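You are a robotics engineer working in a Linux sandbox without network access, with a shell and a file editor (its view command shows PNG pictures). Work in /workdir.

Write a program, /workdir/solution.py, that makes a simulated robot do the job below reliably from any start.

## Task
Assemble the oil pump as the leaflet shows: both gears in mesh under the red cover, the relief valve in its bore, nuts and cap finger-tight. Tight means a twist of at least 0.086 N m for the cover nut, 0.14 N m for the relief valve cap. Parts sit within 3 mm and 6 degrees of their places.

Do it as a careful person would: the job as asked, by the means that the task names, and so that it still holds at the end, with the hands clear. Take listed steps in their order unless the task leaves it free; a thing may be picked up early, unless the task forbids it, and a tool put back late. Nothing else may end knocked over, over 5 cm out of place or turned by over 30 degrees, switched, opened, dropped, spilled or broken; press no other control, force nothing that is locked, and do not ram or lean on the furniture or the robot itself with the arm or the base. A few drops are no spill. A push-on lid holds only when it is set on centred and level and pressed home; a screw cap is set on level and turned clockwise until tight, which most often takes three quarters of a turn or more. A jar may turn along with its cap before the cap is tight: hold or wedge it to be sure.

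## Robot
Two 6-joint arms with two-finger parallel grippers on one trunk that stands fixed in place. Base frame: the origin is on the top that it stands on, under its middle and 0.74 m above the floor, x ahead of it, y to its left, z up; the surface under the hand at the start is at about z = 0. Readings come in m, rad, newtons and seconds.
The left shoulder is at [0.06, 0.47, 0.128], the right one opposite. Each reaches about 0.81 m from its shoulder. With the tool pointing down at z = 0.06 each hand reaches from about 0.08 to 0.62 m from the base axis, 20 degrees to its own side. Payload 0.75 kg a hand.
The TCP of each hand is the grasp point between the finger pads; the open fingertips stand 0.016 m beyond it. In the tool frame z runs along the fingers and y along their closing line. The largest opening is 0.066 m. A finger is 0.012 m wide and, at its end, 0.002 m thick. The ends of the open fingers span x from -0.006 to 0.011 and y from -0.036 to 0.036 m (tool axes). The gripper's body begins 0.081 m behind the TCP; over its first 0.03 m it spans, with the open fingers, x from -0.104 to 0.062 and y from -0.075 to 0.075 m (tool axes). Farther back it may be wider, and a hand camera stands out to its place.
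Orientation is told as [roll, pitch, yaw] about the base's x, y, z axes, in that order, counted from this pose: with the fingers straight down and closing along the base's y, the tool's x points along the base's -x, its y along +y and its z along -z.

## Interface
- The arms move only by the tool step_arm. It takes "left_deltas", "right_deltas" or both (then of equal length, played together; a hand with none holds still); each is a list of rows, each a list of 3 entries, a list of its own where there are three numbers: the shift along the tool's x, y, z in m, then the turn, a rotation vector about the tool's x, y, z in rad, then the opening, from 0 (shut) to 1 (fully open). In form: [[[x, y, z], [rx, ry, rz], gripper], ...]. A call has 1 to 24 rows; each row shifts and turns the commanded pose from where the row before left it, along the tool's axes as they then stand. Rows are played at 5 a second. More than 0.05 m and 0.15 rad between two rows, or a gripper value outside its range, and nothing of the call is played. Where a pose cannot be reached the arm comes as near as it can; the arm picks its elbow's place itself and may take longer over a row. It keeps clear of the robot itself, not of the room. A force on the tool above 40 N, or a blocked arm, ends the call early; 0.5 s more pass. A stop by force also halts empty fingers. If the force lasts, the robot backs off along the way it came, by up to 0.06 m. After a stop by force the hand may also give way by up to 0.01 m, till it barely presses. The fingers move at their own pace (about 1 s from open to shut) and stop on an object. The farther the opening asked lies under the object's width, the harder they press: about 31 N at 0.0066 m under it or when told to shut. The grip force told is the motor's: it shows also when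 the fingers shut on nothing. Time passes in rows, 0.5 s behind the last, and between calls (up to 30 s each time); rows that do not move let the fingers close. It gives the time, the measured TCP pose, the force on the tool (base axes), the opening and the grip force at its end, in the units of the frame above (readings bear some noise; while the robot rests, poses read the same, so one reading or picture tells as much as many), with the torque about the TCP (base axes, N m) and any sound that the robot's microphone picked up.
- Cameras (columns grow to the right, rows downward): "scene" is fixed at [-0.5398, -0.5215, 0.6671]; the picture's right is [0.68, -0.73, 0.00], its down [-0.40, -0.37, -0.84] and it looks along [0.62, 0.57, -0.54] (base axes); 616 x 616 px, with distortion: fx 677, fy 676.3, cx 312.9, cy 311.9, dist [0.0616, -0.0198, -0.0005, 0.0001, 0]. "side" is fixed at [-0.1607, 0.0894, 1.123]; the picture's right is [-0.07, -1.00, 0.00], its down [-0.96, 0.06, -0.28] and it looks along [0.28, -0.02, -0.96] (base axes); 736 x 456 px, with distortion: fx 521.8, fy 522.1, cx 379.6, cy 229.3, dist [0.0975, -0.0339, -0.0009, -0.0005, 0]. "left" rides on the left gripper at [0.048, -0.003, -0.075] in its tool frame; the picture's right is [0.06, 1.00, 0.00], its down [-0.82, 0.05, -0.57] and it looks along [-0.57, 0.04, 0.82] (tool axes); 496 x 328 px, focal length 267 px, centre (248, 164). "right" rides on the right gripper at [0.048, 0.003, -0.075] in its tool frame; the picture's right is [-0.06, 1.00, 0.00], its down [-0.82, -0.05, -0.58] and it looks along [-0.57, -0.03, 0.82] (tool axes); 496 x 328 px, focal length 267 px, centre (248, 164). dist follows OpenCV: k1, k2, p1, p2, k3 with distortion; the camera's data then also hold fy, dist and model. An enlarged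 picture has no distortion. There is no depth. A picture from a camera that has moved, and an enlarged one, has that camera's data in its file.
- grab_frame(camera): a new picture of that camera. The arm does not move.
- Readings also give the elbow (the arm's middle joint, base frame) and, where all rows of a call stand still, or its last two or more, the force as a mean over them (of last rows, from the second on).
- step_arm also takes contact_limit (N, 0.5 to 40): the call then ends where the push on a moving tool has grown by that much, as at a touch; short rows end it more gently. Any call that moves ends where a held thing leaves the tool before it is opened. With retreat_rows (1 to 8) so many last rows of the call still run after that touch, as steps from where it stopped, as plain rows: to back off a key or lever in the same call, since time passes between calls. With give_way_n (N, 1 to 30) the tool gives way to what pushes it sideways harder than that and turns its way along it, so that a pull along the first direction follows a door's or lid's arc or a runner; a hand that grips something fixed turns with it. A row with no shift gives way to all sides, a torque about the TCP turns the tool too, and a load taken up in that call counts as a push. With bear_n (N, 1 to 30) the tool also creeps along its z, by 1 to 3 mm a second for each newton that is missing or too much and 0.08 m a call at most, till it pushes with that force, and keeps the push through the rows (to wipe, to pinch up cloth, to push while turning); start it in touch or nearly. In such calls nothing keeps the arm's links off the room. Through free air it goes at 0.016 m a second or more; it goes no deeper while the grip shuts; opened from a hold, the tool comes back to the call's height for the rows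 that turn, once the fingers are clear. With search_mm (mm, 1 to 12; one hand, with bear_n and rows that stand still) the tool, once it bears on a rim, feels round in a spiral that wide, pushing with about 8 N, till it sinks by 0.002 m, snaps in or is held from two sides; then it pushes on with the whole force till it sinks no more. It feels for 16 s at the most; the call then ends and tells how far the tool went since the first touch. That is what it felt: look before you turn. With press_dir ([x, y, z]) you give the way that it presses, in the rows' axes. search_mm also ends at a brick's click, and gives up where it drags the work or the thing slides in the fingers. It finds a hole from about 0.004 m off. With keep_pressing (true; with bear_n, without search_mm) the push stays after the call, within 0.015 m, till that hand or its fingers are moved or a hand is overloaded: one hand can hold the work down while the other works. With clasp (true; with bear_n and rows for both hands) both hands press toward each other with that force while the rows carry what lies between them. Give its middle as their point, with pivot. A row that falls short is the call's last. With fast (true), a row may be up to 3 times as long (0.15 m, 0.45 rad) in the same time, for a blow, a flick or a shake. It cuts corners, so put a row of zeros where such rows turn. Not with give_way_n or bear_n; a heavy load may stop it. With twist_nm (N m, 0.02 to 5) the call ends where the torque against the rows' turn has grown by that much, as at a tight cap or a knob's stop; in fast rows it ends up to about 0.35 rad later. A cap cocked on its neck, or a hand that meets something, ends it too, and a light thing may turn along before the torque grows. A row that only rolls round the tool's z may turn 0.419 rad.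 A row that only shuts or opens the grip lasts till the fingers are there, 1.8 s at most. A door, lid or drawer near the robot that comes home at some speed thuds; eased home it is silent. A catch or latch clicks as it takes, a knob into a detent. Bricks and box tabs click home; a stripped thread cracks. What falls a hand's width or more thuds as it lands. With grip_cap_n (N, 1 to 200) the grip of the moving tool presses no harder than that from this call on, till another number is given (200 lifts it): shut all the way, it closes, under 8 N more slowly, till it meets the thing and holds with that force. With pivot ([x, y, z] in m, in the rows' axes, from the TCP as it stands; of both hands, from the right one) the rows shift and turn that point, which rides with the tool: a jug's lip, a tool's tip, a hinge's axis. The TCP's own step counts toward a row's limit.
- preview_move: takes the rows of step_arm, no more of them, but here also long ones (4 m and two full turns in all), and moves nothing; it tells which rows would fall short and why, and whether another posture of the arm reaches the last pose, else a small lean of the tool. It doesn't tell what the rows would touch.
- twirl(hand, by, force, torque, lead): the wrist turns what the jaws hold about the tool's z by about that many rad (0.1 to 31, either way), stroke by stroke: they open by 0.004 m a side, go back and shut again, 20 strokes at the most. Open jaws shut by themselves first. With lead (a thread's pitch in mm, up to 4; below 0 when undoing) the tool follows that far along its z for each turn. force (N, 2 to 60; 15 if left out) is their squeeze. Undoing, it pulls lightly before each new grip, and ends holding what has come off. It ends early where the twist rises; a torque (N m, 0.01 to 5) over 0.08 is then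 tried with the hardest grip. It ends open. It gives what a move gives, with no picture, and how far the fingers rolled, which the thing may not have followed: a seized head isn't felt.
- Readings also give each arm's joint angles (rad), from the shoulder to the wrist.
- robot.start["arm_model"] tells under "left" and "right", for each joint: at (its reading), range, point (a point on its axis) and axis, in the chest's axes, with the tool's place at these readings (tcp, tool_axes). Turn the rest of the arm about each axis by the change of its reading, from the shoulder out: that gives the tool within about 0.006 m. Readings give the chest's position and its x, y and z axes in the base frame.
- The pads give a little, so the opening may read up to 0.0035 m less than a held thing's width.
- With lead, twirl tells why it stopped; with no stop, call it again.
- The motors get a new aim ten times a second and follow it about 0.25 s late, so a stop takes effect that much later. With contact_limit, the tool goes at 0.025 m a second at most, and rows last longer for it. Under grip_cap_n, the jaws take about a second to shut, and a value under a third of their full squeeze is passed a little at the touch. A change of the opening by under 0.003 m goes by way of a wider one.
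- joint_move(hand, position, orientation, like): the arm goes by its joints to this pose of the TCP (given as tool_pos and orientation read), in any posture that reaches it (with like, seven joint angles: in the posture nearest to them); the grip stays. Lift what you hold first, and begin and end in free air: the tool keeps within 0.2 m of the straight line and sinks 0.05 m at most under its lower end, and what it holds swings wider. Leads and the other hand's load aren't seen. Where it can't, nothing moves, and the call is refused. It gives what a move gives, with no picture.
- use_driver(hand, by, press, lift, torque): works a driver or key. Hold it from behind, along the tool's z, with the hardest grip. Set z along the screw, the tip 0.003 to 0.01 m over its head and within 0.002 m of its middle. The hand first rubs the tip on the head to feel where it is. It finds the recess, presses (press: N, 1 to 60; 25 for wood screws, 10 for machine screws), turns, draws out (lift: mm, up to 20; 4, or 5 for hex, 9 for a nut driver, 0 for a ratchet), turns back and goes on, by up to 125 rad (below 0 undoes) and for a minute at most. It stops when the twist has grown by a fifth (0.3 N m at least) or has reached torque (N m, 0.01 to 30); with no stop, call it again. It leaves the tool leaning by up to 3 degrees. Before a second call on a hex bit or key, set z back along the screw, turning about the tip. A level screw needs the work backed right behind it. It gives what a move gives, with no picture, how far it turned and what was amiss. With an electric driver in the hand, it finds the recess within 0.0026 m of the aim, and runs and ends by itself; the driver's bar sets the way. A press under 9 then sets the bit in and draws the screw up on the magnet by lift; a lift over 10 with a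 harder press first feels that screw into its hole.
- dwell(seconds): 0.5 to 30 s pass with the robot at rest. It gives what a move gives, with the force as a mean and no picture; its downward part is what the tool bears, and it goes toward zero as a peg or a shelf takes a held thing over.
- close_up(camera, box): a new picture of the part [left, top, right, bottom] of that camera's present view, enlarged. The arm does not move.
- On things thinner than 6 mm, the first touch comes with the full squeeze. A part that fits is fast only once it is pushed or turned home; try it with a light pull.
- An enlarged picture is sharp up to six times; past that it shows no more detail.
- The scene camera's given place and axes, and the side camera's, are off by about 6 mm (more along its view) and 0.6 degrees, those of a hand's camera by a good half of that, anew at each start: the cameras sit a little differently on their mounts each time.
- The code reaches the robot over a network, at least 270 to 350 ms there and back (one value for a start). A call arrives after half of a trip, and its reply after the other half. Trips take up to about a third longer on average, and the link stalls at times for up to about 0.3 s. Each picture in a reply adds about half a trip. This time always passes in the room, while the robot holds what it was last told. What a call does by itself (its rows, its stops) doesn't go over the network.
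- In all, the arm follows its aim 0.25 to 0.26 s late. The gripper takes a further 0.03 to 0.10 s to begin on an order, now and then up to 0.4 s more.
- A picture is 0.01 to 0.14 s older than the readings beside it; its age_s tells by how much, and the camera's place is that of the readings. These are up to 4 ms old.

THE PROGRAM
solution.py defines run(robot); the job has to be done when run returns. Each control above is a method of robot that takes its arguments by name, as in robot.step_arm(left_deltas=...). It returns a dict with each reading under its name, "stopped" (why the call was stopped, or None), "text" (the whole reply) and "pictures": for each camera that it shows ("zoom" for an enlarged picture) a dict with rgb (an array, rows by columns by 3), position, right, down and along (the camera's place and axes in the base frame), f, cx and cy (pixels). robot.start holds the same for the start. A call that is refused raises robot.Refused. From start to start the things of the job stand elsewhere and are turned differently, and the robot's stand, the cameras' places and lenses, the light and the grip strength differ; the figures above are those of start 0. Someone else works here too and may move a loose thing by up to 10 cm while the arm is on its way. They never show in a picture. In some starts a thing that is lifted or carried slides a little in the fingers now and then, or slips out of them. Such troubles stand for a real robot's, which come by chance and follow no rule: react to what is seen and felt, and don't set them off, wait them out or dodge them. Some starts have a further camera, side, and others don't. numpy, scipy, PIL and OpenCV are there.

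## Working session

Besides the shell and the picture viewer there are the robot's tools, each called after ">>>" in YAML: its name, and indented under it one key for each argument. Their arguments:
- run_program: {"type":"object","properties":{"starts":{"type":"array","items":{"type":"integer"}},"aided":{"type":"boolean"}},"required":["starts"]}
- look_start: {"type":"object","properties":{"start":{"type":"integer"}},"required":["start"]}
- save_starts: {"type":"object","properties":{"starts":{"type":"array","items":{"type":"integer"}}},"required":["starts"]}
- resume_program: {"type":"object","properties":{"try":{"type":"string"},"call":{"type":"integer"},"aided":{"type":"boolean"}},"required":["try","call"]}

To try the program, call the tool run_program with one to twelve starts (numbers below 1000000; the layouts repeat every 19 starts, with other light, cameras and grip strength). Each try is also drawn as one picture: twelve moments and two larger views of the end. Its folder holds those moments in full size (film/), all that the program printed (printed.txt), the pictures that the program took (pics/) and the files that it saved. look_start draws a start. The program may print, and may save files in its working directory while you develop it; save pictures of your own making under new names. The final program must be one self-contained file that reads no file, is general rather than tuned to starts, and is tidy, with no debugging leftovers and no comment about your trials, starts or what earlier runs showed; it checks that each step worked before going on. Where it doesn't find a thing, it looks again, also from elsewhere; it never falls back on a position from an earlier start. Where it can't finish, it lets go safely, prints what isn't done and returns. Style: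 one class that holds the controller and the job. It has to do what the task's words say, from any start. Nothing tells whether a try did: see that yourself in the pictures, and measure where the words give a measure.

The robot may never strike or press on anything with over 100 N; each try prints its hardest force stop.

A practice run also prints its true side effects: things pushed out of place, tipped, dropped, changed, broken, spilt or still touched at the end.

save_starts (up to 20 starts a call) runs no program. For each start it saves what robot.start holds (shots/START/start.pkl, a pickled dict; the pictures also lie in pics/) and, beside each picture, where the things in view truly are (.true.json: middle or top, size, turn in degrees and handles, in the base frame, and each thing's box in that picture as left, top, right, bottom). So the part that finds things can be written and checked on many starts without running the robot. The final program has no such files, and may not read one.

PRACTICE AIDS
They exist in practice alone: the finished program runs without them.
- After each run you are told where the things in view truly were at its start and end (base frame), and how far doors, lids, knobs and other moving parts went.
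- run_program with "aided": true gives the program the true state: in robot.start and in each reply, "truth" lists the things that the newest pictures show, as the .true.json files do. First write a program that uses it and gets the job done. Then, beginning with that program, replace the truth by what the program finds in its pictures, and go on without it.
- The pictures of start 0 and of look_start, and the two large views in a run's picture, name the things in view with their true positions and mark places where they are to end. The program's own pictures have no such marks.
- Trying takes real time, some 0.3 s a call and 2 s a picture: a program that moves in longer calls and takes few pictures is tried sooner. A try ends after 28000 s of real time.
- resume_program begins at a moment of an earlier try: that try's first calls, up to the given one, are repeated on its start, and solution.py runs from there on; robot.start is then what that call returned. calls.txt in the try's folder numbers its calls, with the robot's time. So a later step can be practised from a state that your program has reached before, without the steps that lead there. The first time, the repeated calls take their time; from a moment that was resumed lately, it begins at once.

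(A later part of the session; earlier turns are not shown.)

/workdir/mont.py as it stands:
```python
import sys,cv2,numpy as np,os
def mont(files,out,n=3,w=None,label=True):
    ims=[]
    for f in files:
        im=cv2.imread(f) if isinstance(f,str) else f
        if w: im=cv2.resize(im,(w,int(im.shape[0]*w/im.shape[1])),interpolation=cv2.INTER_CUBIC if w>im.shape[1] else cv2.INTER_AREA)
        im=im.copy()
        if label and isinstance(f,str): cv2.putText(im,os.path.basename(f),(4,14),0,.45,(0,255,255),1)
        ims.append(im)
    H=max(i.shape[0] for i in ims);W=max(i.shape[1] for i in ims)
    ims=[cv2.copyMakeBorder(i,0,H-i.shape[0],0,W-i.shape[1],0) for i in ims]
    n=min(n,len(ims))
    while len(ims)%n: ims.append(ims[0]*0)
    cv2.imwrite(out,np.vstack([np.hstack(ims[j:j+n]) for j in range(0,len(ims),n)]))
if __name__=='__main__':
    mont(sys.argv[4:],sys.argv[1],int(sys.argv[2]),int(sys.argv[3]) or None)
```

>>> run_program:
  starts: [0]
  aided: true

```text
start 0: the program ran to its end; ended at 69 s after 68 calls; force stops 0; side effects: none; picture: runs/003_start0/film.png
truly, at the start (base frame, m): oil pump body middle [0.149, -0.045, 0.039], turned 102.0 degrees; drive gear middle [0.022, 0.153, 0.035], turned -53.0 degrees; idler gear middle [0.085, 0.231, 0.025], turned 46.0 degrees; pump cover middle [0.136, 0.121, 0.013], turned -46.0 degrees; relief plunger middle [0.048, -0.053, 0.018], turned 72.0 degrees; relief spring middle [0.148, -0.169, 0.014], turned 110.0 degrees; cover nut middle [0.16, -0.221, 0.006], turned 169.0 degrees; cover nut middle [0.317, -0.23, 0.006], turned -13.0 degrees; relief valve cap middle [0.047, -0.245, 0.017], turned 1.0 degrees; duct tape middle [0.5, -0.45, 0.024], turned -78.0 degrees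; leaflet middle [0.423, 0.072, 0.133], turned -98.0 degrees
truly, at the end (base frame, m): oil pump body middle [0.149, -0.045, 0.039], turned 102.0 degrees; drive gear middle [0.022, 0.153, 0.035], turned -53.0 degrees; idler gear middle [0.085, 0.231, 0.025], turned 46.0 degrees; pump cover middle [0.136, 0.121, 0.013], turned -46.0 degrees; relief plunger middle [0.048, -0.053, 0.018], turned 72.0 degrees; relief spring middle [0.148, -0.169, 0.014], turned 110.0 degrees; cover nut middle [0.16, -0.221, 0.006], turned 169.0 degrees; cover nut middle [0.317, -0.23, 0.006], turned -13.0 degrees; relief valve cap middle [0.047, -0.245, 0.017], turned 1.0 degrees; leaflet middle [0.423, 0.072, 0.133], turned -98.0 degrees
-3.7] [1.351, 0.223, 0.0, 1.595, -0.012, 1.356, 0.058] None 0.37
53.0 right cmd [150. -70. 146.] err [  1.4  -1.3 -11.5] rot [-1.87 -0.31 -0.16] F [0.1, 2.6, -1.2] [1.351, 0.223, 0.0, 1.595, -0.012, 1.356, 0.058] None 0.37
54.0 right cmd [150. -70. 145.] err [  1.4  -1.1 -10.3] rot [-1.87 -0.31 -0.16] F [0.4, 2.1, -0.3] [1.351, 0.222, 0.0, 1.595, -0.012, 1.354, 0.058] None 0.73
55.0 right cmd [150. -70. 144.] err [ 1.7 -0.5 -9.3] rot [-1.65 -0.37 -0.16] F [0.1, 3.6, -0.3] [1.351, 0.222, 0.0, 1.595, -0.014, 1.353, 0.058] None 0.38
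56.0 right cmd [150. -70. 143.] err [ 1.8  0.1 -8.1] rot [-1.48 -0.42 -0.16] F [2.1, 7.7, 1.6] [1.351, 0.222, 0.0, 1.595, -0.014, 1.349, 0.058] None 0.37
57.1 right cmd [150. -70. 142.] err [ 1.8  0.4 -7.2] rot [-1.26 -0.48 -0.16] F [2.5, 7.8, 2.0] [1.353, 0.222, 0.0, 1.595, -0.014, 1.346, 0.058] None 0.39
58.2 right cmd [150. -70. 141.] err [ 1.6  0.5 -6.7] rot [-1.26 -0.48 -0.16] F [2.1, 6.8, 2.7] [1.353, 0.222, 0.0, 1.597, -0.014, 1.342, 0.058] None 0.37
59.3 right cmd [150. -70. 140.] err [ 1.8  0.1 -6.5] rot [-1.26 -0.48 -0.16] F [2.3, 8.0, 1.8] [1.353, 0.222, 0.0, 1.6, -0.014, 1.34, 0.058] None 0.71
0.46417665481567383
60.9 right cmd [150. -50. 110.] err [ 0.9 -5.6 -3.4] rot [-1.1  -0.53 -0.05] F [-1.8, -9.4, -1.2] [1.361, 0.288, 0.0, 1.597, -0.014, 1.274, 0.065] None 0.6
64.1 right cmd [150. -50. 110.] err [ 0.8 -3.7 -3.8] rot [-0.91 -0.7   0.01] F [-0.4, -6.5, 0.2] [1.363, 0.291, 0.0, 1.592, -0.016, 1.272, 0.066] None 0.66
time_s: 64.1
left_tool_pos: [0.396, 0.4708, 0.2044]
left_orientation: [-0.002, 0.014, 0.001]
left_ft_force: [-1.0, 0.5, 0.7]
left_mean force: [-0.06, -0.02, -0.13]
left_torque: [-0.04, 0.0, -0.01]
left_finger_gap: 0.0659
left_grasp_force: 0.1
left_joint angles: [-0.003, -0.065, 0.0, 1.726, 0.002, 1.496, -0.005]
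left_elbow: [0.1001, 0.47, 0.4309]
right_tool_pos: [0.1508, -0.0537, 0.1062]
right_orientation: [-0.016, 0.012, 1.3]
right_ft_force: [-0.4, -6.5, 0.2]
right_mean force: [-1.53, -8.82, -1.27]
right_torque: [-0.16, 0.1, 0.03]
right_finger_gap: 0.0137
right_grasp_force: 0.0
right_joint angles: [1.363, 0.291, 0.0, 1.592, -0.016, 1.272, 0.066]
right_elbow: [0.0901, -0.3298, 0.398]
right joints allow a turn about the tool's z of: [2.967, -3.142]
chest position: [0.0001, 0.0001, 0.1279]
chest axes: [[1.0, 0.0, 0.0], [0.0, 1.0, 0.0], [0.0, 0.0, 1.0]]
67.9 right cmd [150. -50. 110.] err [ 1.1 -2.4 -3.3] rot [-0.8  -0.75  0.11] F [-0.9, -7.2, -1.3] [1.363, 0.293, 0.0, 1.588, -0.016, 1.271, 1.365] None 1.09
```

```bash
cd /workdir; D=$(ls -d runs/* | tail -1); cat $D/printed.txt; python3 mont.py tmp/a.jpg 3 616 $(ls $D/pics/*.png | tail -n +5)
```

```text
every row is in reach
{'stopped': None, 'text': "right hand would fall short: row 1 (row 1: the arm would meet the robot's body; short by 0.023 m and 0.0 rad; no clear posture reaches the last pose from here)", 'right hand would fall short': "row 1 (row 1: the arm would meet the robot's body; short by 0.023 m and 0.0 rad; no clear posture reaches the last pose from here)", 'truth': [{'name': 'oil pump body', 'centre': [0.149, -0.045, 0.039], 'size': [0.128, 0.107, 0.077], 'yaw': 102.0, 'tilt': 0, 'foot_top_z': [0.0, 0.077]}, {'name': 'drive gear', 'centre': [0.022, 0.153, 0.035], 'size': [0.041, 0.04, 0.07], 'yaw': -53.0, 'tilt': 0, 'foot_top_z': [0.0, 0.07]}, {'name': 'idler gear', 'centre': [0.085, 0.231, 0.025], 'size': [0.041, 0.04, 0.05], 'yaw': 46.0, 'tilt': 0, 'foot_top_z': [0.0, 0.05]}, {'name': 'pump cover', 'centre': [0.136, 0.121, 0.013], 'size': [0.116, 0.056, 0.026], 'yaw': -46.0, 'tilt': 0, 'foot_top_z': [0.0, 0.026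]}, {'name': 'relief plunger', 'centre': [0.048, -0.053, 0.018], 'size': [0.014, 0.014, 0.036], 'yaw': 72.0, 'tilt': 0, 'foot_top_z': [0.0, 0.036]}, {'name': 'relief spring', 'centre': [0.148, -0.169, 0.014], 'size': [0.012, 0.012, 0.028], 'yaw': 110.0, 'tilt': 0, 'foot_top_z': [0.0, 0.028]}, {'name': 'cover nut', 'centre': [0.16, -0.221, 0.006], 'size': [0.019, 0.019, 0.011], 'yaw': 169.0, 'tilt': 0, 'foot_top_z': [0.0, 0.011]}, {'name': 'cover nut', 'centre': [0.317, -0.23, 0.006], 'size': [0.019, 0.019, 0.011], 'yaw': -13.0, 'tilt': 0, 'foot_top_z': [0.0, 0.011]}, {'name': 'relief valve cap', 'centre': [0.047, -0.245, 0.017], 'size': [0.031, 0.027, 0.034], 'yaw': 1.0, 'tilt': 0, 'foot_top_z': [0.0, 0.034]}, {'name': 'duct tape', 'centre': [0.5, -0.45, 0.024], 'size': [0.115, 0.115, 0.048], 'yaw': -78.0, 'tilt': 0, 'foot_top_z': [0.0, 0.048]}, {'name': 'leaflet', 'centre': [0.423, 0.072, 0.133], 'size': [0.42, 0.193, 0.265], 'yaw': -98.0, 'tilt': 0, 'foot_top_z': [0.0, 0.265]}], 'pictures': {}}
right hand would fall short: row 1 (row 1: the arm is stretched; short by 0.185 m and 0.0 rad; no clear posture reaches the last pose from here)
4.6 right cmd [150. -70. 140.] err [ 0.8 -5.  -3.8] rot [-0.96 -0.44 -0.57] F [-1.4, -8.6, -2.0] [1.351, 0.199, 0.0, 1.623, -0.01, 1.335, 0.061] None 1.33
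time_s: 4.6
left_tool_pos: [0.3958, 0.4703, 0.2044]
left_orientation: [-0.002, 0.01, -0.002]
left_ft_force: [-2.2, -0.5, -1.1]
left_torque: [-0.02, -0.14, 0.02]
left_finger_gap: 0.0659
left_grasp_force: 0.1
left_joint angles: [-0.002, -0.066, 0.0, 1.728, 0.002, 1.492, -0.005]
left_elbow: [0.0989, 0.47, 0.431]
right_tool_pos: [0.1508, -0.075, 0.1362]
right_orientation: [-0.012, 0.014, 1.29]
right_ft_force: [-1.4, -8.6, -2.0]
right_torque: [-0.26, 0.11, -0.05]
right_finger_gap: 0.0659
right_grasp_force: 0.1
right_joint angles: [1.351, 0.199, 0.0, 1.623, -0.01, 1.335, 0.061]
right_elbow: [0.086, -0.3549, 0.4097]
right joints allow a turn about the tool's z of: [2.967, -2.967]
chest position: [0.0001, 0.0001, 0.1279]
chest axes: [[1.0, 0.0, 0.0], [0.0, 1.0, 0.0], [0.0, 0.0, 1.0]]
every row is in reach
6.4 right cmd [150. -70. 140.] err [ 1. -4. -4.] rot [-0.85 -0.48 -0.4 ] F [-1.5, -10.0, -1.0] [1.351, 0.202, 0.0, 1.62, -0.012, 1.335, 0.059] None 0.7
7.4 right cmd [150. -70. 140.] err [ 1.1 -3.7 -3.8] rot [-0.85 -0.48 -0.4 ] F [-1.4, -7.9, -1.9] [1.351, 0.202, 0.0, 1.618, -0.012, 1.335, 0.059] None 0.34
8.4 right cmd [150. -70. 140.] err [ 0.8 -3.4 -3.8] rot [-0.74 -0.51 -0.4 ] F [-1.4, -7.9, -1.3] [1.351, 0.202, 0.0, 1.618, -0.012, 1.335, 0.059] None 0.35
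9.5 right cmd [151. -70. 140.] err [-0.1 -3.1 -3.9] rot [-0.79 -0.49 -0.28] F [-2.1, -8.1, -1.8] [1.351, 0.202, 0.0, 1.616, -0.012, 1.333, 0.058] None 0.37
10.5 right cmd [152. -70. 140.] err [-0.7 -2.9 -3.8] rot [-0.79 -0.49 -0.17] F [-1.2, -8.0, -2.0] [1.351, 0.204, 0.0, 1.616, -0.012, 1.333, 0.056] None 0.37
11.5 right cmd [153. -70. 140.] err [ 0.2 -3.2 -3.8] rot [-0.79 -0.49 -0.17] F [-1.6, -7.1, -0.7] [1.346, 0.204, 0.0, 1.614, -0.012, 1.333, 0.051] None 0.68
12.6 right cmd [154. -70. 140.] err [-0.5 -3.  -3.6] rot [-0.79 -0.49 -0.17] F [-2.2, -7.2, -1.3] [1.346, 0.204, 0.0, 1.614, -0.012, 1.333, 0.051] None 0.39
13.7 right cmd [155. -70. 140.] err [ 0.1 -3.1 -3.6] rot [-0.68 -0.52 -0.17] F [-1.8, -9.3, -3.4] [1.34, 0.206, 0.0, 1.613, -0.012, 1.333, 0.045] None 0.39
14.7 right cmd [156. -70. 140.] err [-0.7 -2.8 -3.4] rot [-0.68 -0.52 -0.17] F [-2.4, -8.3, -1.3] [1.34, 0.206, 0.0, 1.613, -0.012, 1.333, 0.045] None 0.34
15.7 right cmd [157. -70. 140.] err [ 0.  -2.4 -3. ] rot [-0.57 -0.55 -0.11] F [-1.8, -9.4, -3.4] [1.337, 0.206, 0.0, 1.609, -0.012, 1.333, 0.042] None 0.41
16.7 right cmd [158. -70. 140.] err [ 0.7 -2.3 -2.9] rot [-0.57 -0.55 -0.11] F [-2.2, -9.3, -3.6] [1.333, 0.208, 0.0, 1.606, -0.012, 1.335, 0.038] None 0.73
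17.7 right cmd [157. -70. 140.] err [ 1.8 -2.  -2.6] rot [-0.59 -0.61 -0.17] F [-1.8, -8.9, -2.9] [1.333, 0.209, 0.0, 1.604, -0.012, 1.337, 0.038] None 0.36
18.8 right cmd [156. -70. 140.] err [ 2.8 -1.8 -2.4] rot [-0.57 -0.55 -0.05] F [-0.7, -4.8, -1.4] [1.333, 0.209, 0.0, 1.604, -0.012, 1.337, 0.038] None 0.37
19.8 right cmd [155. -70. 140.] err [ 2.4 -1.3 -2.4] rot [-0.46 -0.59  0.  ] F [-0.6, -5.6, -0.5] [1.337, 0.209, 0.0, 1.602, -0.012, 1.337, 0.038] None 0.4
20.9 right cmd [154. -70. 140.] err [ 2.5 -0.7 -2.5] rot [-0.46 -0.59  0.  ] F [-0.4, 0.0, 1.2] [1.339, 0.209, 0.0, 1.602, -0.012, 1.337, 0.042] None 0.38
22.0 right cmd [153. -70. 140.] err [ 2.5 -0.7 -2.6] rot [-0.57 -0.55 -0.05] F [0.1, 0.4, 0.9] [1.342, 0.209, 0.0, 1.602, -0.012, 1.337, 0.045] None 0.7
23.1 right cmd [152. -70. 140.] err [ 2.6 -0.4 -2.5] rot [-0.57 -0.55 -0.05] F [-0.1, 0.6, 1.7] [1.344, 0.209, 0.0, 1.602, -0.012, 1.337, 0.047] None 0.38
24.1 right cmd [151. -70. 140.] err [ 2.7 -0.1 -2.7] rot [-0.57 -0.55 -0.05] F [0.1, -0.7, 0.7] [1.347, 0.209, 0.0, 1.602, -0.012, 1.337, 0.051] None 0.36
25.2 right cmd [150. -70. 140.] err [ 2.4 -0.1 -3. ] rot [-0.57 -0.55 -0.05] F [1.9, 3.9, 2.7] [1.349, 0.211, 0.0, 1.604, -0.012, 1.337, 0.054] None 0.38
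26.3 right cmd [150. -69. 140.] err [ 2.2 -1.2 -3.2] rot [-0.57 -0.55 -0.05] F [-1.0, -2.4, -0.2] [1.351, 0.211, 0.0, 1.604, -0.012, 1.337, 0.054] None 0.37
27.4 right cmd [150. -68. 140.] err [ 2.1 -2.1 -3.2] rot [-0.57 -0.55 -0.05] F [-0.5, -2.9, -0.7] [1.351, 0.211, 0.0, 1.604, -0.012, 1.337, 0.054] None 0.7
28.4 right cmd [150. -67. 140.] err [ 1.7 -2.9 -3.1] rot [-0.57 -0.55 -0.05] F [-1.9, -7.8, -2.6] [1.351, 0.211, 0.0, 1.604, -0.012, 1.337, 0.056] None 0.35
29.4 right cmd [150. -66. 140.] err [ 1.7 -3.2 -2.6] rot [-0.57 -0.55 -0.05] F [-1.8, -9.6, -3.2] [1.353, 0.213, 0.0, 1.6, -0.012, 1.337, 0.056] None 0.38
30.4 right cmd [150. -65. 140.] err [ 1.6 -2.6 -3.2] rot [-0.57 -0.55 -0.05] F [-1.5, -10.9, -3.0] [1.354, 0.216, 0.0, 1.595, -0.012, 1.339, 0.058] None 0.35
31.6 right cmd [150. -64. 140.] err [ 1.6 -2.4 -3.5] rot [-0.57 -0.55 -0.05] F [-1.2, -10.5, -3.2] [1.354, 0.222, 0.0, 1.59, -0.012, 1.339, 0.058] None 0.62
32.6 right cmd [150. -63. 140.] err [ 1.6 -2.4 -3.1] rot [-0.57 -0.55 -0.05] F [-2.5, -10.2, -2.2] [1.354, 0.223, 0.0, 1.585, -0.012, 1.342, 0.058] None 0.72
33.7 right cmd [150. -62. 140.] err [ 1.4 -2.8 -3. ] rot [-0.57 -0.55 -0.05] F [-2.6, -10.2, -2.0] [1.354, 0.227, 0.0, 1.581, -0.012, 1.342, 0.059] None 0.39
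34.8 right cmd [150. -63. 140.] err [ 1.4 -1.6 -2.8] rot [-0.57 -0.55 -0.05] F [-1.5, -7.4, -2.0] [1.354, 0.227, 0.0, 1.58, -0.012, 1.344, 0.059] None 0.49
35.8 right cmd [150. -64. 140.] err [ 1.5 -0.4 -2.7] rot [-0.57 -0.55 -0.05] F [-1.2, -5.7, -1.0] [1.354, 0.227, 0.0, 1.58, -0.012, 1.344, 0.059] None 0.36
36.9 right cmd [150. -65. 140.] err [ 1.5  0.6 -2.7] rot [-0.57 -0.55 -0.05] F [0.4, 1.9, 2.3] [1.354, 0.227, 0.0, 1.58, -0.012, 1.344, 0.059] None 0.41
37.9 right cmd [150. -66. 140.] err [ 1.2  0.5 -4. ] rot [-0.82 -0.6  -0.11] F [0.7, 5.2, 2.7] [1.354, 0.227, 0.0, 1.583, -0.012, 1.344, 0.059] None 0.72
39.0 right cmd [150. -67. 140.] err [ 1.2  0.9 -4.7] rot [-0.99 -0.56 -0.11] F [1.7, 6.4, 2.9] [1.354, 0.227, 0.0, 1.587, -0.012, 1.344, 0.059] None 0.38
40.0 right cmd [150. -68. 140.] err [ 0.9  0.8 -6.4] rot [-1.04 -0.54 -0.11] F [1.6, 7.2, 2.5] [1.354, 0.227, 0.0, 1.592, -0.012, 1.34, 0.059] None 0.38
41.0 right cmd [150. -69. 140.] err [ 1.4  0.3 -8.2] rot [-1.37 -0.45 -0.16] F [0.9, 7.8, 2.2] [1.353, 0.227, 0.0, 1.597, -0.012, 1.34, 0.059] None 0.35
42.0 right cmd [150. -70. 140.] err [ 1.9  1.  -8.7] rot [-1.37 -0.45 -0.16] F [1.8, 8.6, 2.4] [1.351, 0.227, 0.0, 1.6, -0.012, 1.337, 0.058] None 0.35
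43.2 right cmd [150. -70. 141.] err [ 1.9  0.8 -9.7] rot [-1.37 -0.45 -0.16] F [0.2, 6.3, 0.8] [1.351, 0.227, 0.0, 1.6, -0.012, 1.337, 0.058] None 0.76
44.4 right cmd [150. -70. 142.] err [  1.9   0.6 -10.7] rot [-1.37 -0.45 -0.16] F [-0.4, 2.3, -0.3] [1.351, 0.225, 0.0, 1.6, -0.012, 1.337, 0.058] None 0.47
45.5 right cmd [150. -70. 143.] err [  1.9   0.3 -11.6] rot [-1.43 -0.43 -0.16] F [1.5, 5.6, -0.9] [1.351, 0.225, 0.0, 1.6, -0.012, 1.339, 0.058] None 0.4
46.6 right cmd [150. -70. 144.] err [  1.5  -0.7 -12.4] rot [-1.65 -0.37 -0.16] F [0.3, 2.2, -1.9] [1.351, 0.225, 0.0, 1.602, -0.012, 1.344, 0.058] None 0.47
47.7 right cmd [150. -70. 145.] err [  1.4  -1.2 -13.1] rot [-1.87 -0.31 -0.16] F [-0.2, 0.6, -3.2] [1.351, 0.225, 0.0, 1.6, -0.012, 1.346, 0.058] None 0.4
48.8 right cmd [150. -70. 146.] err [  1.5  -1.2 -13.6] rot [-1.87 -0.31 -0.16] F [-0.7, -0.2, -4.3] [1.351, 0.225, 0.0, 1.6, -0.012, 1.347, 0.058] None 0.74
49.9 right cmd [150. -70. 147.] err [  1.4  -1.7 -14.2] rot [-1.93 -0.29 -0.16] F [-0.7, -2.0, -3.6] [1.351, 0.223, 0.0, 1.6, -0.012, 1.351, 0.058] None 0.41
50.9 right cmd [150. -70. 148.] err [  1.5  -1.8 -14. ] rot [-1.93 -0.29 -0.27] F [0.0, -2.0, -4.9] [1.351, 0.223, 0.0, 1.597, -0.012, 1.354, 0.058] None 0.38
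51.9 right cmd [150. -70. 147.] err [  1.6  -1.6 -12.6] rot [-1.93 -0.29 -0.16] F [-0.1, -1.4, -3.7] [1.351, 0.223, 0.0, 1.595, -0.012, 1.356, 0.058] None 0.37
53.0 right cmd [150. -70. 146.] err [  1.4  -1.3 -11.5] rot [-1.87 -0.31 -0.16] F [0.1, 2.6, -1.2] [1.351, 0.223, 0.0, 1.595, -0.012, 1.356, 0.058] None 0.37
54.0 right cmd [150. -70. 145.] err [  1.4  -1.1 -10.3] rot [-1.87 -0.31 -0.16] F [0.4, 2.1, -0.3] [1.351, 0.222, 0.0, 1.595, -0.012, 1.354, 0.058] None 0.73
55.0 right cmd [150. -70. 144.] err [ 1.7 -0.5 -9.3] rot [-1.65 -0.37 -0.16] F [0.1, 3.6, -0.3] [1.351, 0.222, 0.0, 1.595, -0.014, 1.353, 0.058] None 0.38
56.0 right cmd [150. -70. 143.] err [ 1.8  0.1 -8.1] rot [-1.48 -0.42 -0.16] F [2.1, 7.7, 1.6] [1.351, 0.222, 0.0, 1.595, -0.014, 1.349, 0.058] None 0.37
57.1 right cmd [150. -70. 142.] err [ 1.8  0.4 -7.2] rot [-1.26 -0.48 -0.16] F [2.5, 7.8, 2.0] [1.353, 0.222, 0.0, 1.595, -0.014, 1.346, 0.058] None 0.39
58.2 right cmd [150. -70. 141.] err [ 1.6  0.5 -6.7] rot [-1.26 -0.48 -0.16] F [2.1, 6.8, 2.7] [1.353, 0.222, 0.0, 1.597, -0.014, 1.342, 0.058] None 0.37
59.3 right cmd [150. -70. 140.] err [ 1.8  0.1 -6.5] rot [-1.26 -0.48 -0.16] F [2.3, 8.0, 1.8] [1.353, 0.222, 0.0, 1.6, -0.014, 1.34, 0.058] None 0.71
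0.46417665481567383
60.9 right cmd [150. -50. 110.] err [ 0.9 -5.6 -3.4] rot [-1.1  -0.53 -0.05] F [-1.8, -9.4, -1.2] [1.361, 0.288, 0.0, 1.597, -0.014, 1.274, 0.065] None 0.6
64.1 right cmd [150. -50. 110.] err [ 0.8 -3.7 -3.8] rot [-0.91 -0.7   0.01] F [-0.4, -6.5, 0.2] [1.363, 0.291, 0.0, 1.592, -0.016, 1.272, 0.066] None 0.66
time_s: 64.1
left_tool_pos: [0.396, 0.4708, 0.2044]
left_orientation: [-0.002, 0.014, 0.001]
left_ft_force: [-1.0, 0.5, 0.7]
left_mean force: [-0.06, -0.02, -0.13]
left_torque: [-0.04, 0.0, -0.01]
left_finger_gap: 0.0659
left_grasp_force: 0.1
left_joint angles: [-0.003, -0.065, 0.0, 1.726, 0.002, 1.496, -0.005]
left_elbow: [0.1001, 0.47, 0.4309]
right_tool_pos: [0.1508, -0.0537, 0.1062]
right_orientation: [-0.016, 0.012, 1.3]
right_ft_force: [-0.4, -6.5, 0.2]
right_mean force: [-1.53, -8.82, -1.27]
right_torque: [-0.16, 0.1, 0.03]
right_finger_gap: 0.0137
right_grasp_force: 0.0
right_joint angles: [1.363, 0.291, 0.0, 1.592, -0.016, 1.272, 0.066]
right_elbow: [0.0901, -0.3298, 0.398]
right joints allow a turn about the tool's z of: [2.967, -3.142]
chest position: [0.0001, 0.0001, 0.1279]
chest axes: [[1.0, 0.0, 0.0], [0.0, 1.0, 0.0], [0.0, 0.0, 1.0]]
67.9 right cmd [150. -50. 110.] err [ 1.1 -2.4 -3.3] rot [-0.8  -0.75  0.11] F [-0.9, -7.2, -1.3] [1.363, 0.293, 0.0, 1.588, -0.016, 1.271, 1.365] None 1.09
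```

View /workdir/tmp/a.jpg

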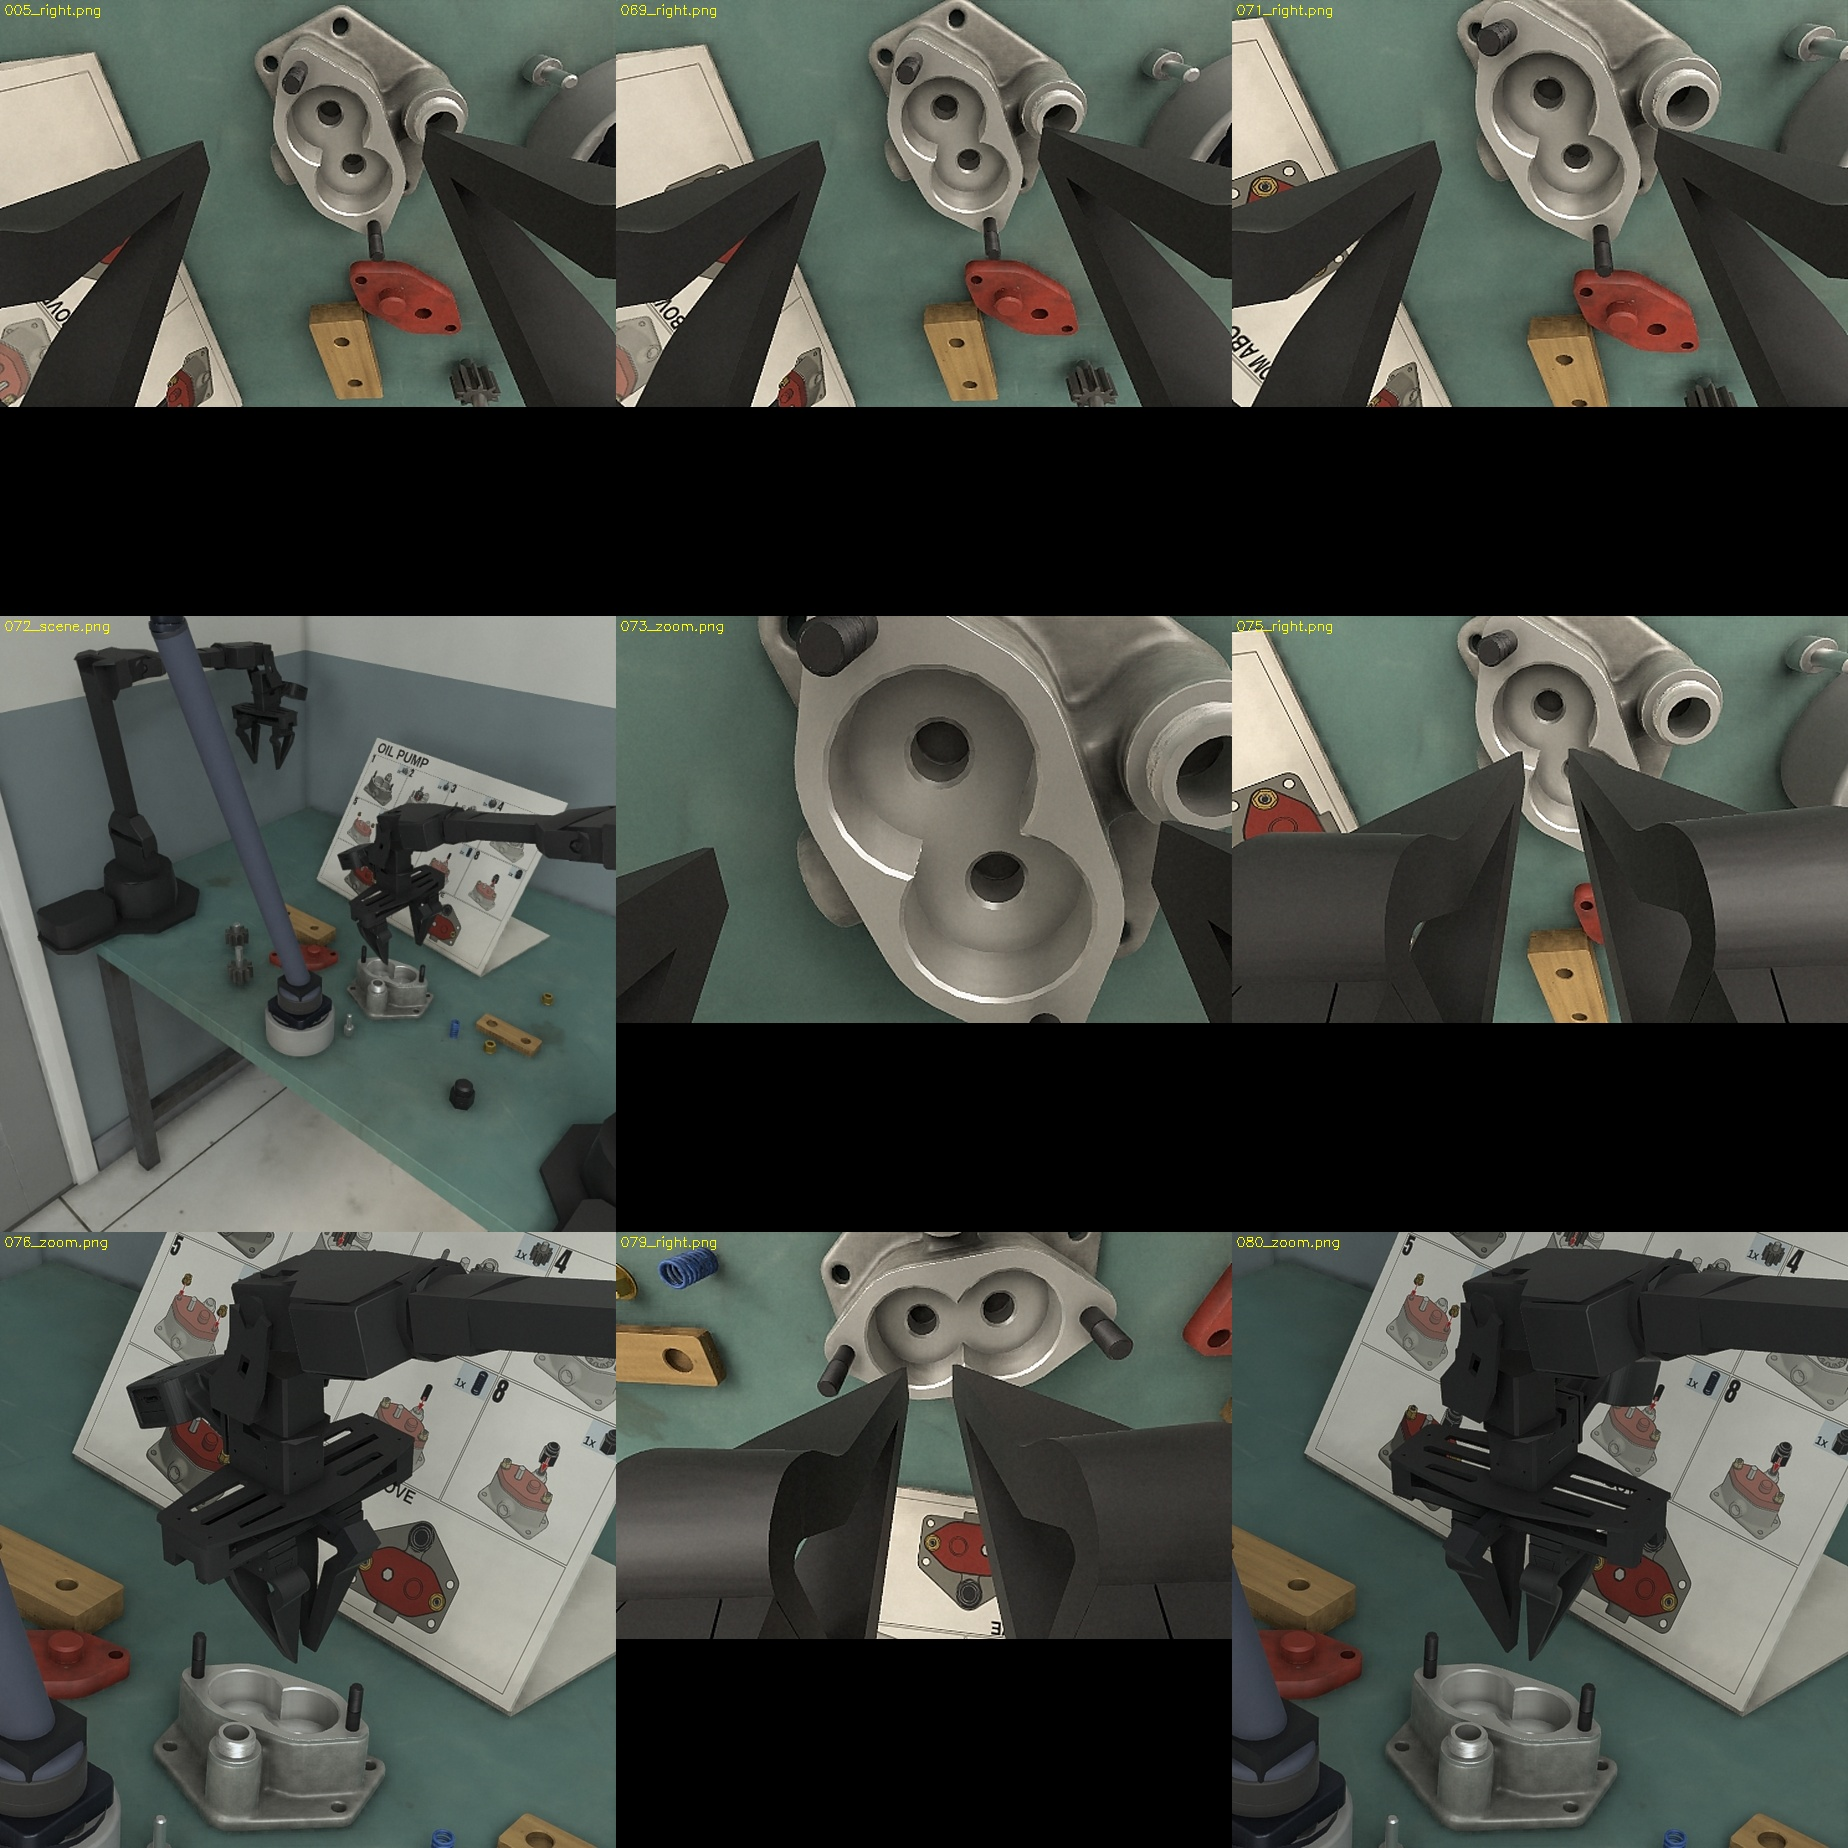

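```bash
cd /workdir; cat > solution.py <<'EOF'
import numpy as np, cv2, time, pickle
def run(robot):
    s=robot.start
    out=[]
    for cam in ('scene','side'):
        if cam not in s['pictures']: continue
        P=s['pictures'][cam]; H,W=P['rgb'].shape[:2]
        for t in s['truth']:
            if t['name'] in('duct tape','leaflet'): continue
            d=np.array(t['centre'])-P['position']
            x,y=d@P['right']/(d@P['along']),d@P['down']/(d@P['along'])
            k=1+P['dist'][0]*(x*x+y*y) if 'dist' in P else 1
            u,v=P['cx']+P['f']*x*k,P['cy']+P['f']*y*k
            l=int(np.clip(u-W/12,0,W-W/6-1));tp=int(np.clip(v-H/12,0,H-H/6-1))
            r=robot.close_up(camera=cam,box=[l,tp,l+int(W/6),tp+int(H/6)])
            out.append((cam,t,r['pictures']['zoom']))
    pickle.dump(out,open('parts.pkl','wb'))
EOF
```

```text
(no output)
```

>>> run_program:
  starts: [1,4]
  aided: true

```text
start 1: the program ran to its end; ended at 10 s after 18 calls; force stops 0; side effects: none; picture: runs/004_start1/film.png
truly, at the start (base frame, m): oil pump body middle [0.045, -0.3, 0.039], turned -169.0 degrees; drive gear middle [0.123, 0.179, 0.035], turned 133.0 degrees; idler gear middle [0.328, 0.267, 0.025], turned 109.0 degrees; pump cover middle [0.147, 0.014, 0.013], turned -90.0 degrees; relief plunger middle [0.233, -0.04, 0.018], turned 51.0 degrees; relief spring middle [0.171, -0.253, 0.014], turned 118.0 degrees; cover nut middle [0.231, -0.192, 0.006], turned 90.0 degrees; cover nut middle [0.27, -0.044, 0.006], turned -165.0 degrees; relief valve cap middle [0.111, -0.117, 0.017], turned -32.0 degrees; duct tape middle [0.5, -0.35, 0.024], turned -78.0 degrees; leaflet middle [0.416, -0.002, 0.133], turned -96.0 degrees
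truly, at the end (base frame, m): oil pump body middle [0.045, -0.3, 0.039], turned -169.0 degrees; drive gear middle [0.123, 0.179, 0.035], turned 133.0 degrees; idler gear middle [0.328, 0.267, 0.025], turned 109.0 degrees; pump cover middle [0.147, 0.014, 0.013], turned -90.0 degrees; relief plunger middle [0.233, -0.04, 0.018], turned 51.0 degrees; relief spring middle [0.171, -0.253, 0.014], turned 118.0 degrees; cover nut middle [0.231, -0.192, 0.006], turned 90.0 degrees; cover nut middle [0.27, -0.044, 0.006], turned -165.0 degrees; relief valve cap middle [0.111, -0.117, 0.017], turned -32.0 degrees; duct tape middle [0.5, -0.35, 0.024], turned -78.0 degrees; leaflet middle [0.416, -0.002, 0.133], turned -96.0 degrees

start 4: the program ran to its end; ended at 11 s after 18 calls; force stops 0; side effects: none; picture: runs/004_start4/film.png
truly, at the start (base frame, m): oil pump body middle [0.152, -0.289, 0.039], turned -172.0 degrees; drive gear middle [0.159, 0.113, 0.035], turned 33.0 degrees; idler gear middle [0.297, 0.398, 0.025], turned -116.0 degrees; pump cover middle [0.053, 0.256, 0.013], turned 173.0 degrees; relief plunger middle [0.112, 0.061, 0.018], turned -175.0 degrees; relief spring middle [0.302, -0.248, 0.014], turned -60.0 degrees; cover nut middle [0.006, -0.136, 0.006], turned 123.0 degrees; cover nut middle [0.214, -0.011, 0.006], turned 26.0 degrees; relief valve cap middle [0.13, -0.073, 0.017], turned 128.0 degrees; leaflet middle [0.435, 0.082, 0.133], turned -108.0 degrees; duct tape middle [0.5, -0.35, 0.024], turned -78.0 degrees
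truly, at the end (base frame, m): oil pump body middle [0.152, -0.289, 0.039], turned -172.0 degrees; drive gear middle [0.159, 0.113, 0.035], turned 33.0 degrees; idler gear middle [0.297, 0.398, 0.025], turned -116.0 degrees; pump cover middle [0.053, 0.256, 0.013], turned 173.0 degrees; relief plunger middle [0.112, 0.061, 0.018], turned -175.0 degrees; relief spring middle [0.302, -0.248, 0.014], turned -60.0 degrees; cover nut middle [0.006, -0.136, 0.006], turned 123.0 degrees; cover nut middle [0.214, -0.011, 0.006], turned 26.0 degrees; relief valve cap middle [0.13, -0.073, 0.017], turned 128.0 degrees; leaflet middle [0.435, 0.082, 0.133], turned -108.0 degrees; duct tape middle [0.5, -0.35, 0.024], turned -78.0 degrees
```

```bash
cd /workdir; ls runs/*; D=$(ls -d runs/*start1 | tail -1); python3 - <<EOF
import pickle,cv2,glob
from mont import mont
f=glob.glob('$D/**/parts.pkl',recursive=True);print(f)
d=pickle.load(open(f[0],'rb'))
mont([cv2.resize(p['rgb'][108:508,108:508,::-1],(616,616),interpolation=cv2.INTER_CUBIC) if 'body' not in t['name'] else p['rgb'][:,:,::-1] for c,t,p in d if c=='scene'],'tmp/a.jpg',3)
EOF
```

```text
runs/002_start0:
calls.txt
film
film.png
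pics
printed.txt
solution.py

runs/003_start0:
calls.txt
film
film.png
pics
printed.txt
solution.py

runs/004_start1:
calls.txt
film
film.png
parts.pkl
pics
printed.txt
solution.py

runs/004_start4:
calls.txt
film
film.png
parts.pkl
pics
printed.txt
solution.py
['runs/004_start1/parts.pkl']
```

View /workdir/tmp/a.jpg

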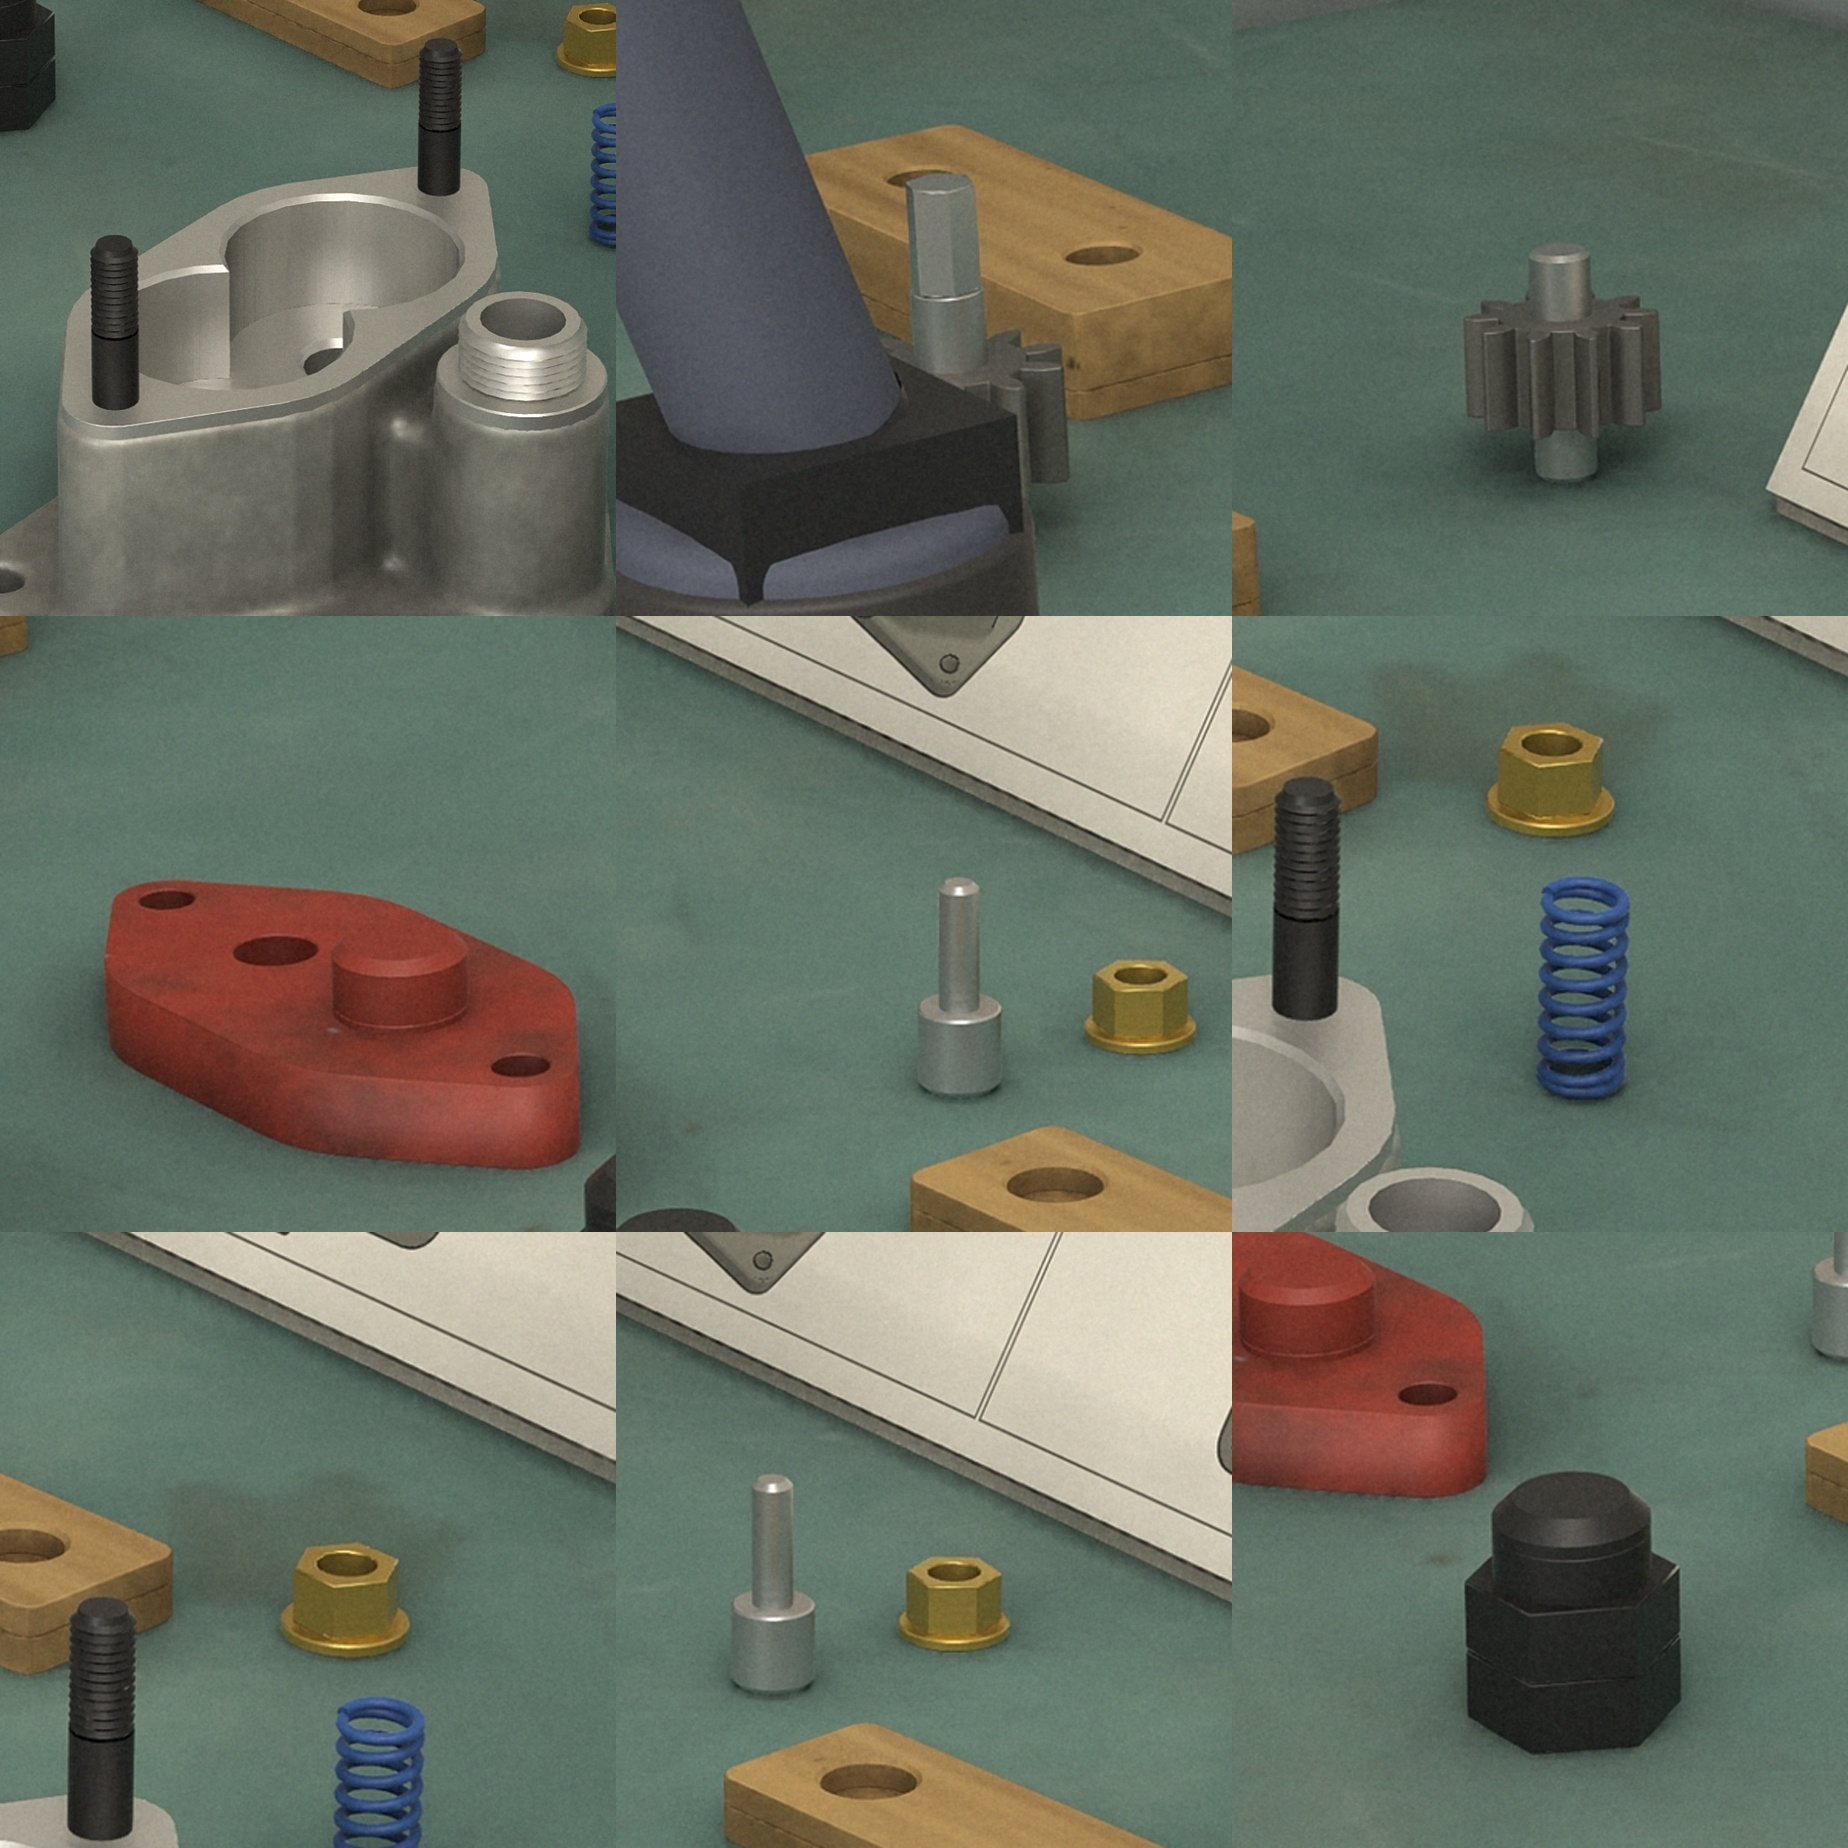

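```bash
cd /workdir; cat > rect.py <<'EOF'
import pickle,cv2,numpy as np
from mont import mont
def rect(p,c,yaw,z,ext,s,step=10):
    xs=np.arange(-ext[0]*s,ext[0]*s)/s/1000; ys=-np.arange(-ext[1]*s,ext[1]*s)/s/1000
    X,Y=np.meshgrid(xs,ys); a=np.radians(yaw)
    W=np.stack([c[0]+X*np.cos(a)-Y*np.sin(a),c[1]+X*np.sin(a)+Y*np.cos(a),X*0+z],-1)-p['position']
    d=W@p['along']; u=p['cx']+p['f']*(W@p['right'])/d; v=p['cy']+p['f']*(W@p['down'])/d
    im=cv2.remap(p['rgb'][:,:,::-1].copy(),u.astype('f4'),v.astype('f4'),cv2.INTER_CUBIC)
    im=np.clip(im*1.3,0,255).astype('u1'); o=im.copy()
    for k in range(-100,101,step):
        cv2.line(o,(int((k+ext[0])*s),0),(int((k+ext[0])*s),9999),(0,255,255),1);cv2.line(o,(0,int((ext[1]-k)*s)),(9999,int((ext[1]-k)*s)),(0,255,255),1)
    im=cv2.addWeighted(im,.7,o,.3,0)
    for k in range(-100,101,step):
        cv2.putText(im,str(k),(int((k+ext[0])*s)+2,12),0,.4,(0,255,255));cv2.putText(im,str(k),(2,int((ext[1]-k)*s)-2),0,.4,(0,255,255))
    return im
if __name__=='__main__':
    d=pickle.load(open('runs/004_start1/parts.pkl','rb'))
    g={t['name']:(t,p) for c,t,p in d if c=='side'}
    ims=[]
    for n,z,e,s,st in(('oil pump body',.046,(75,60),6,10),('pump cover',.016,(75,60),6,10),('drive gear',.036,(37.5,30),12,5),('oil pump body',.008,(75,60),6,10)):
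        t,p=g[n]; ims.append(rect(p,t['centre'],t['yaw'],z,e,s,st))
    mont(ims,'tmp/a.jpg',2)
EOF
python3 rect.py
```

```text
(no output)
```

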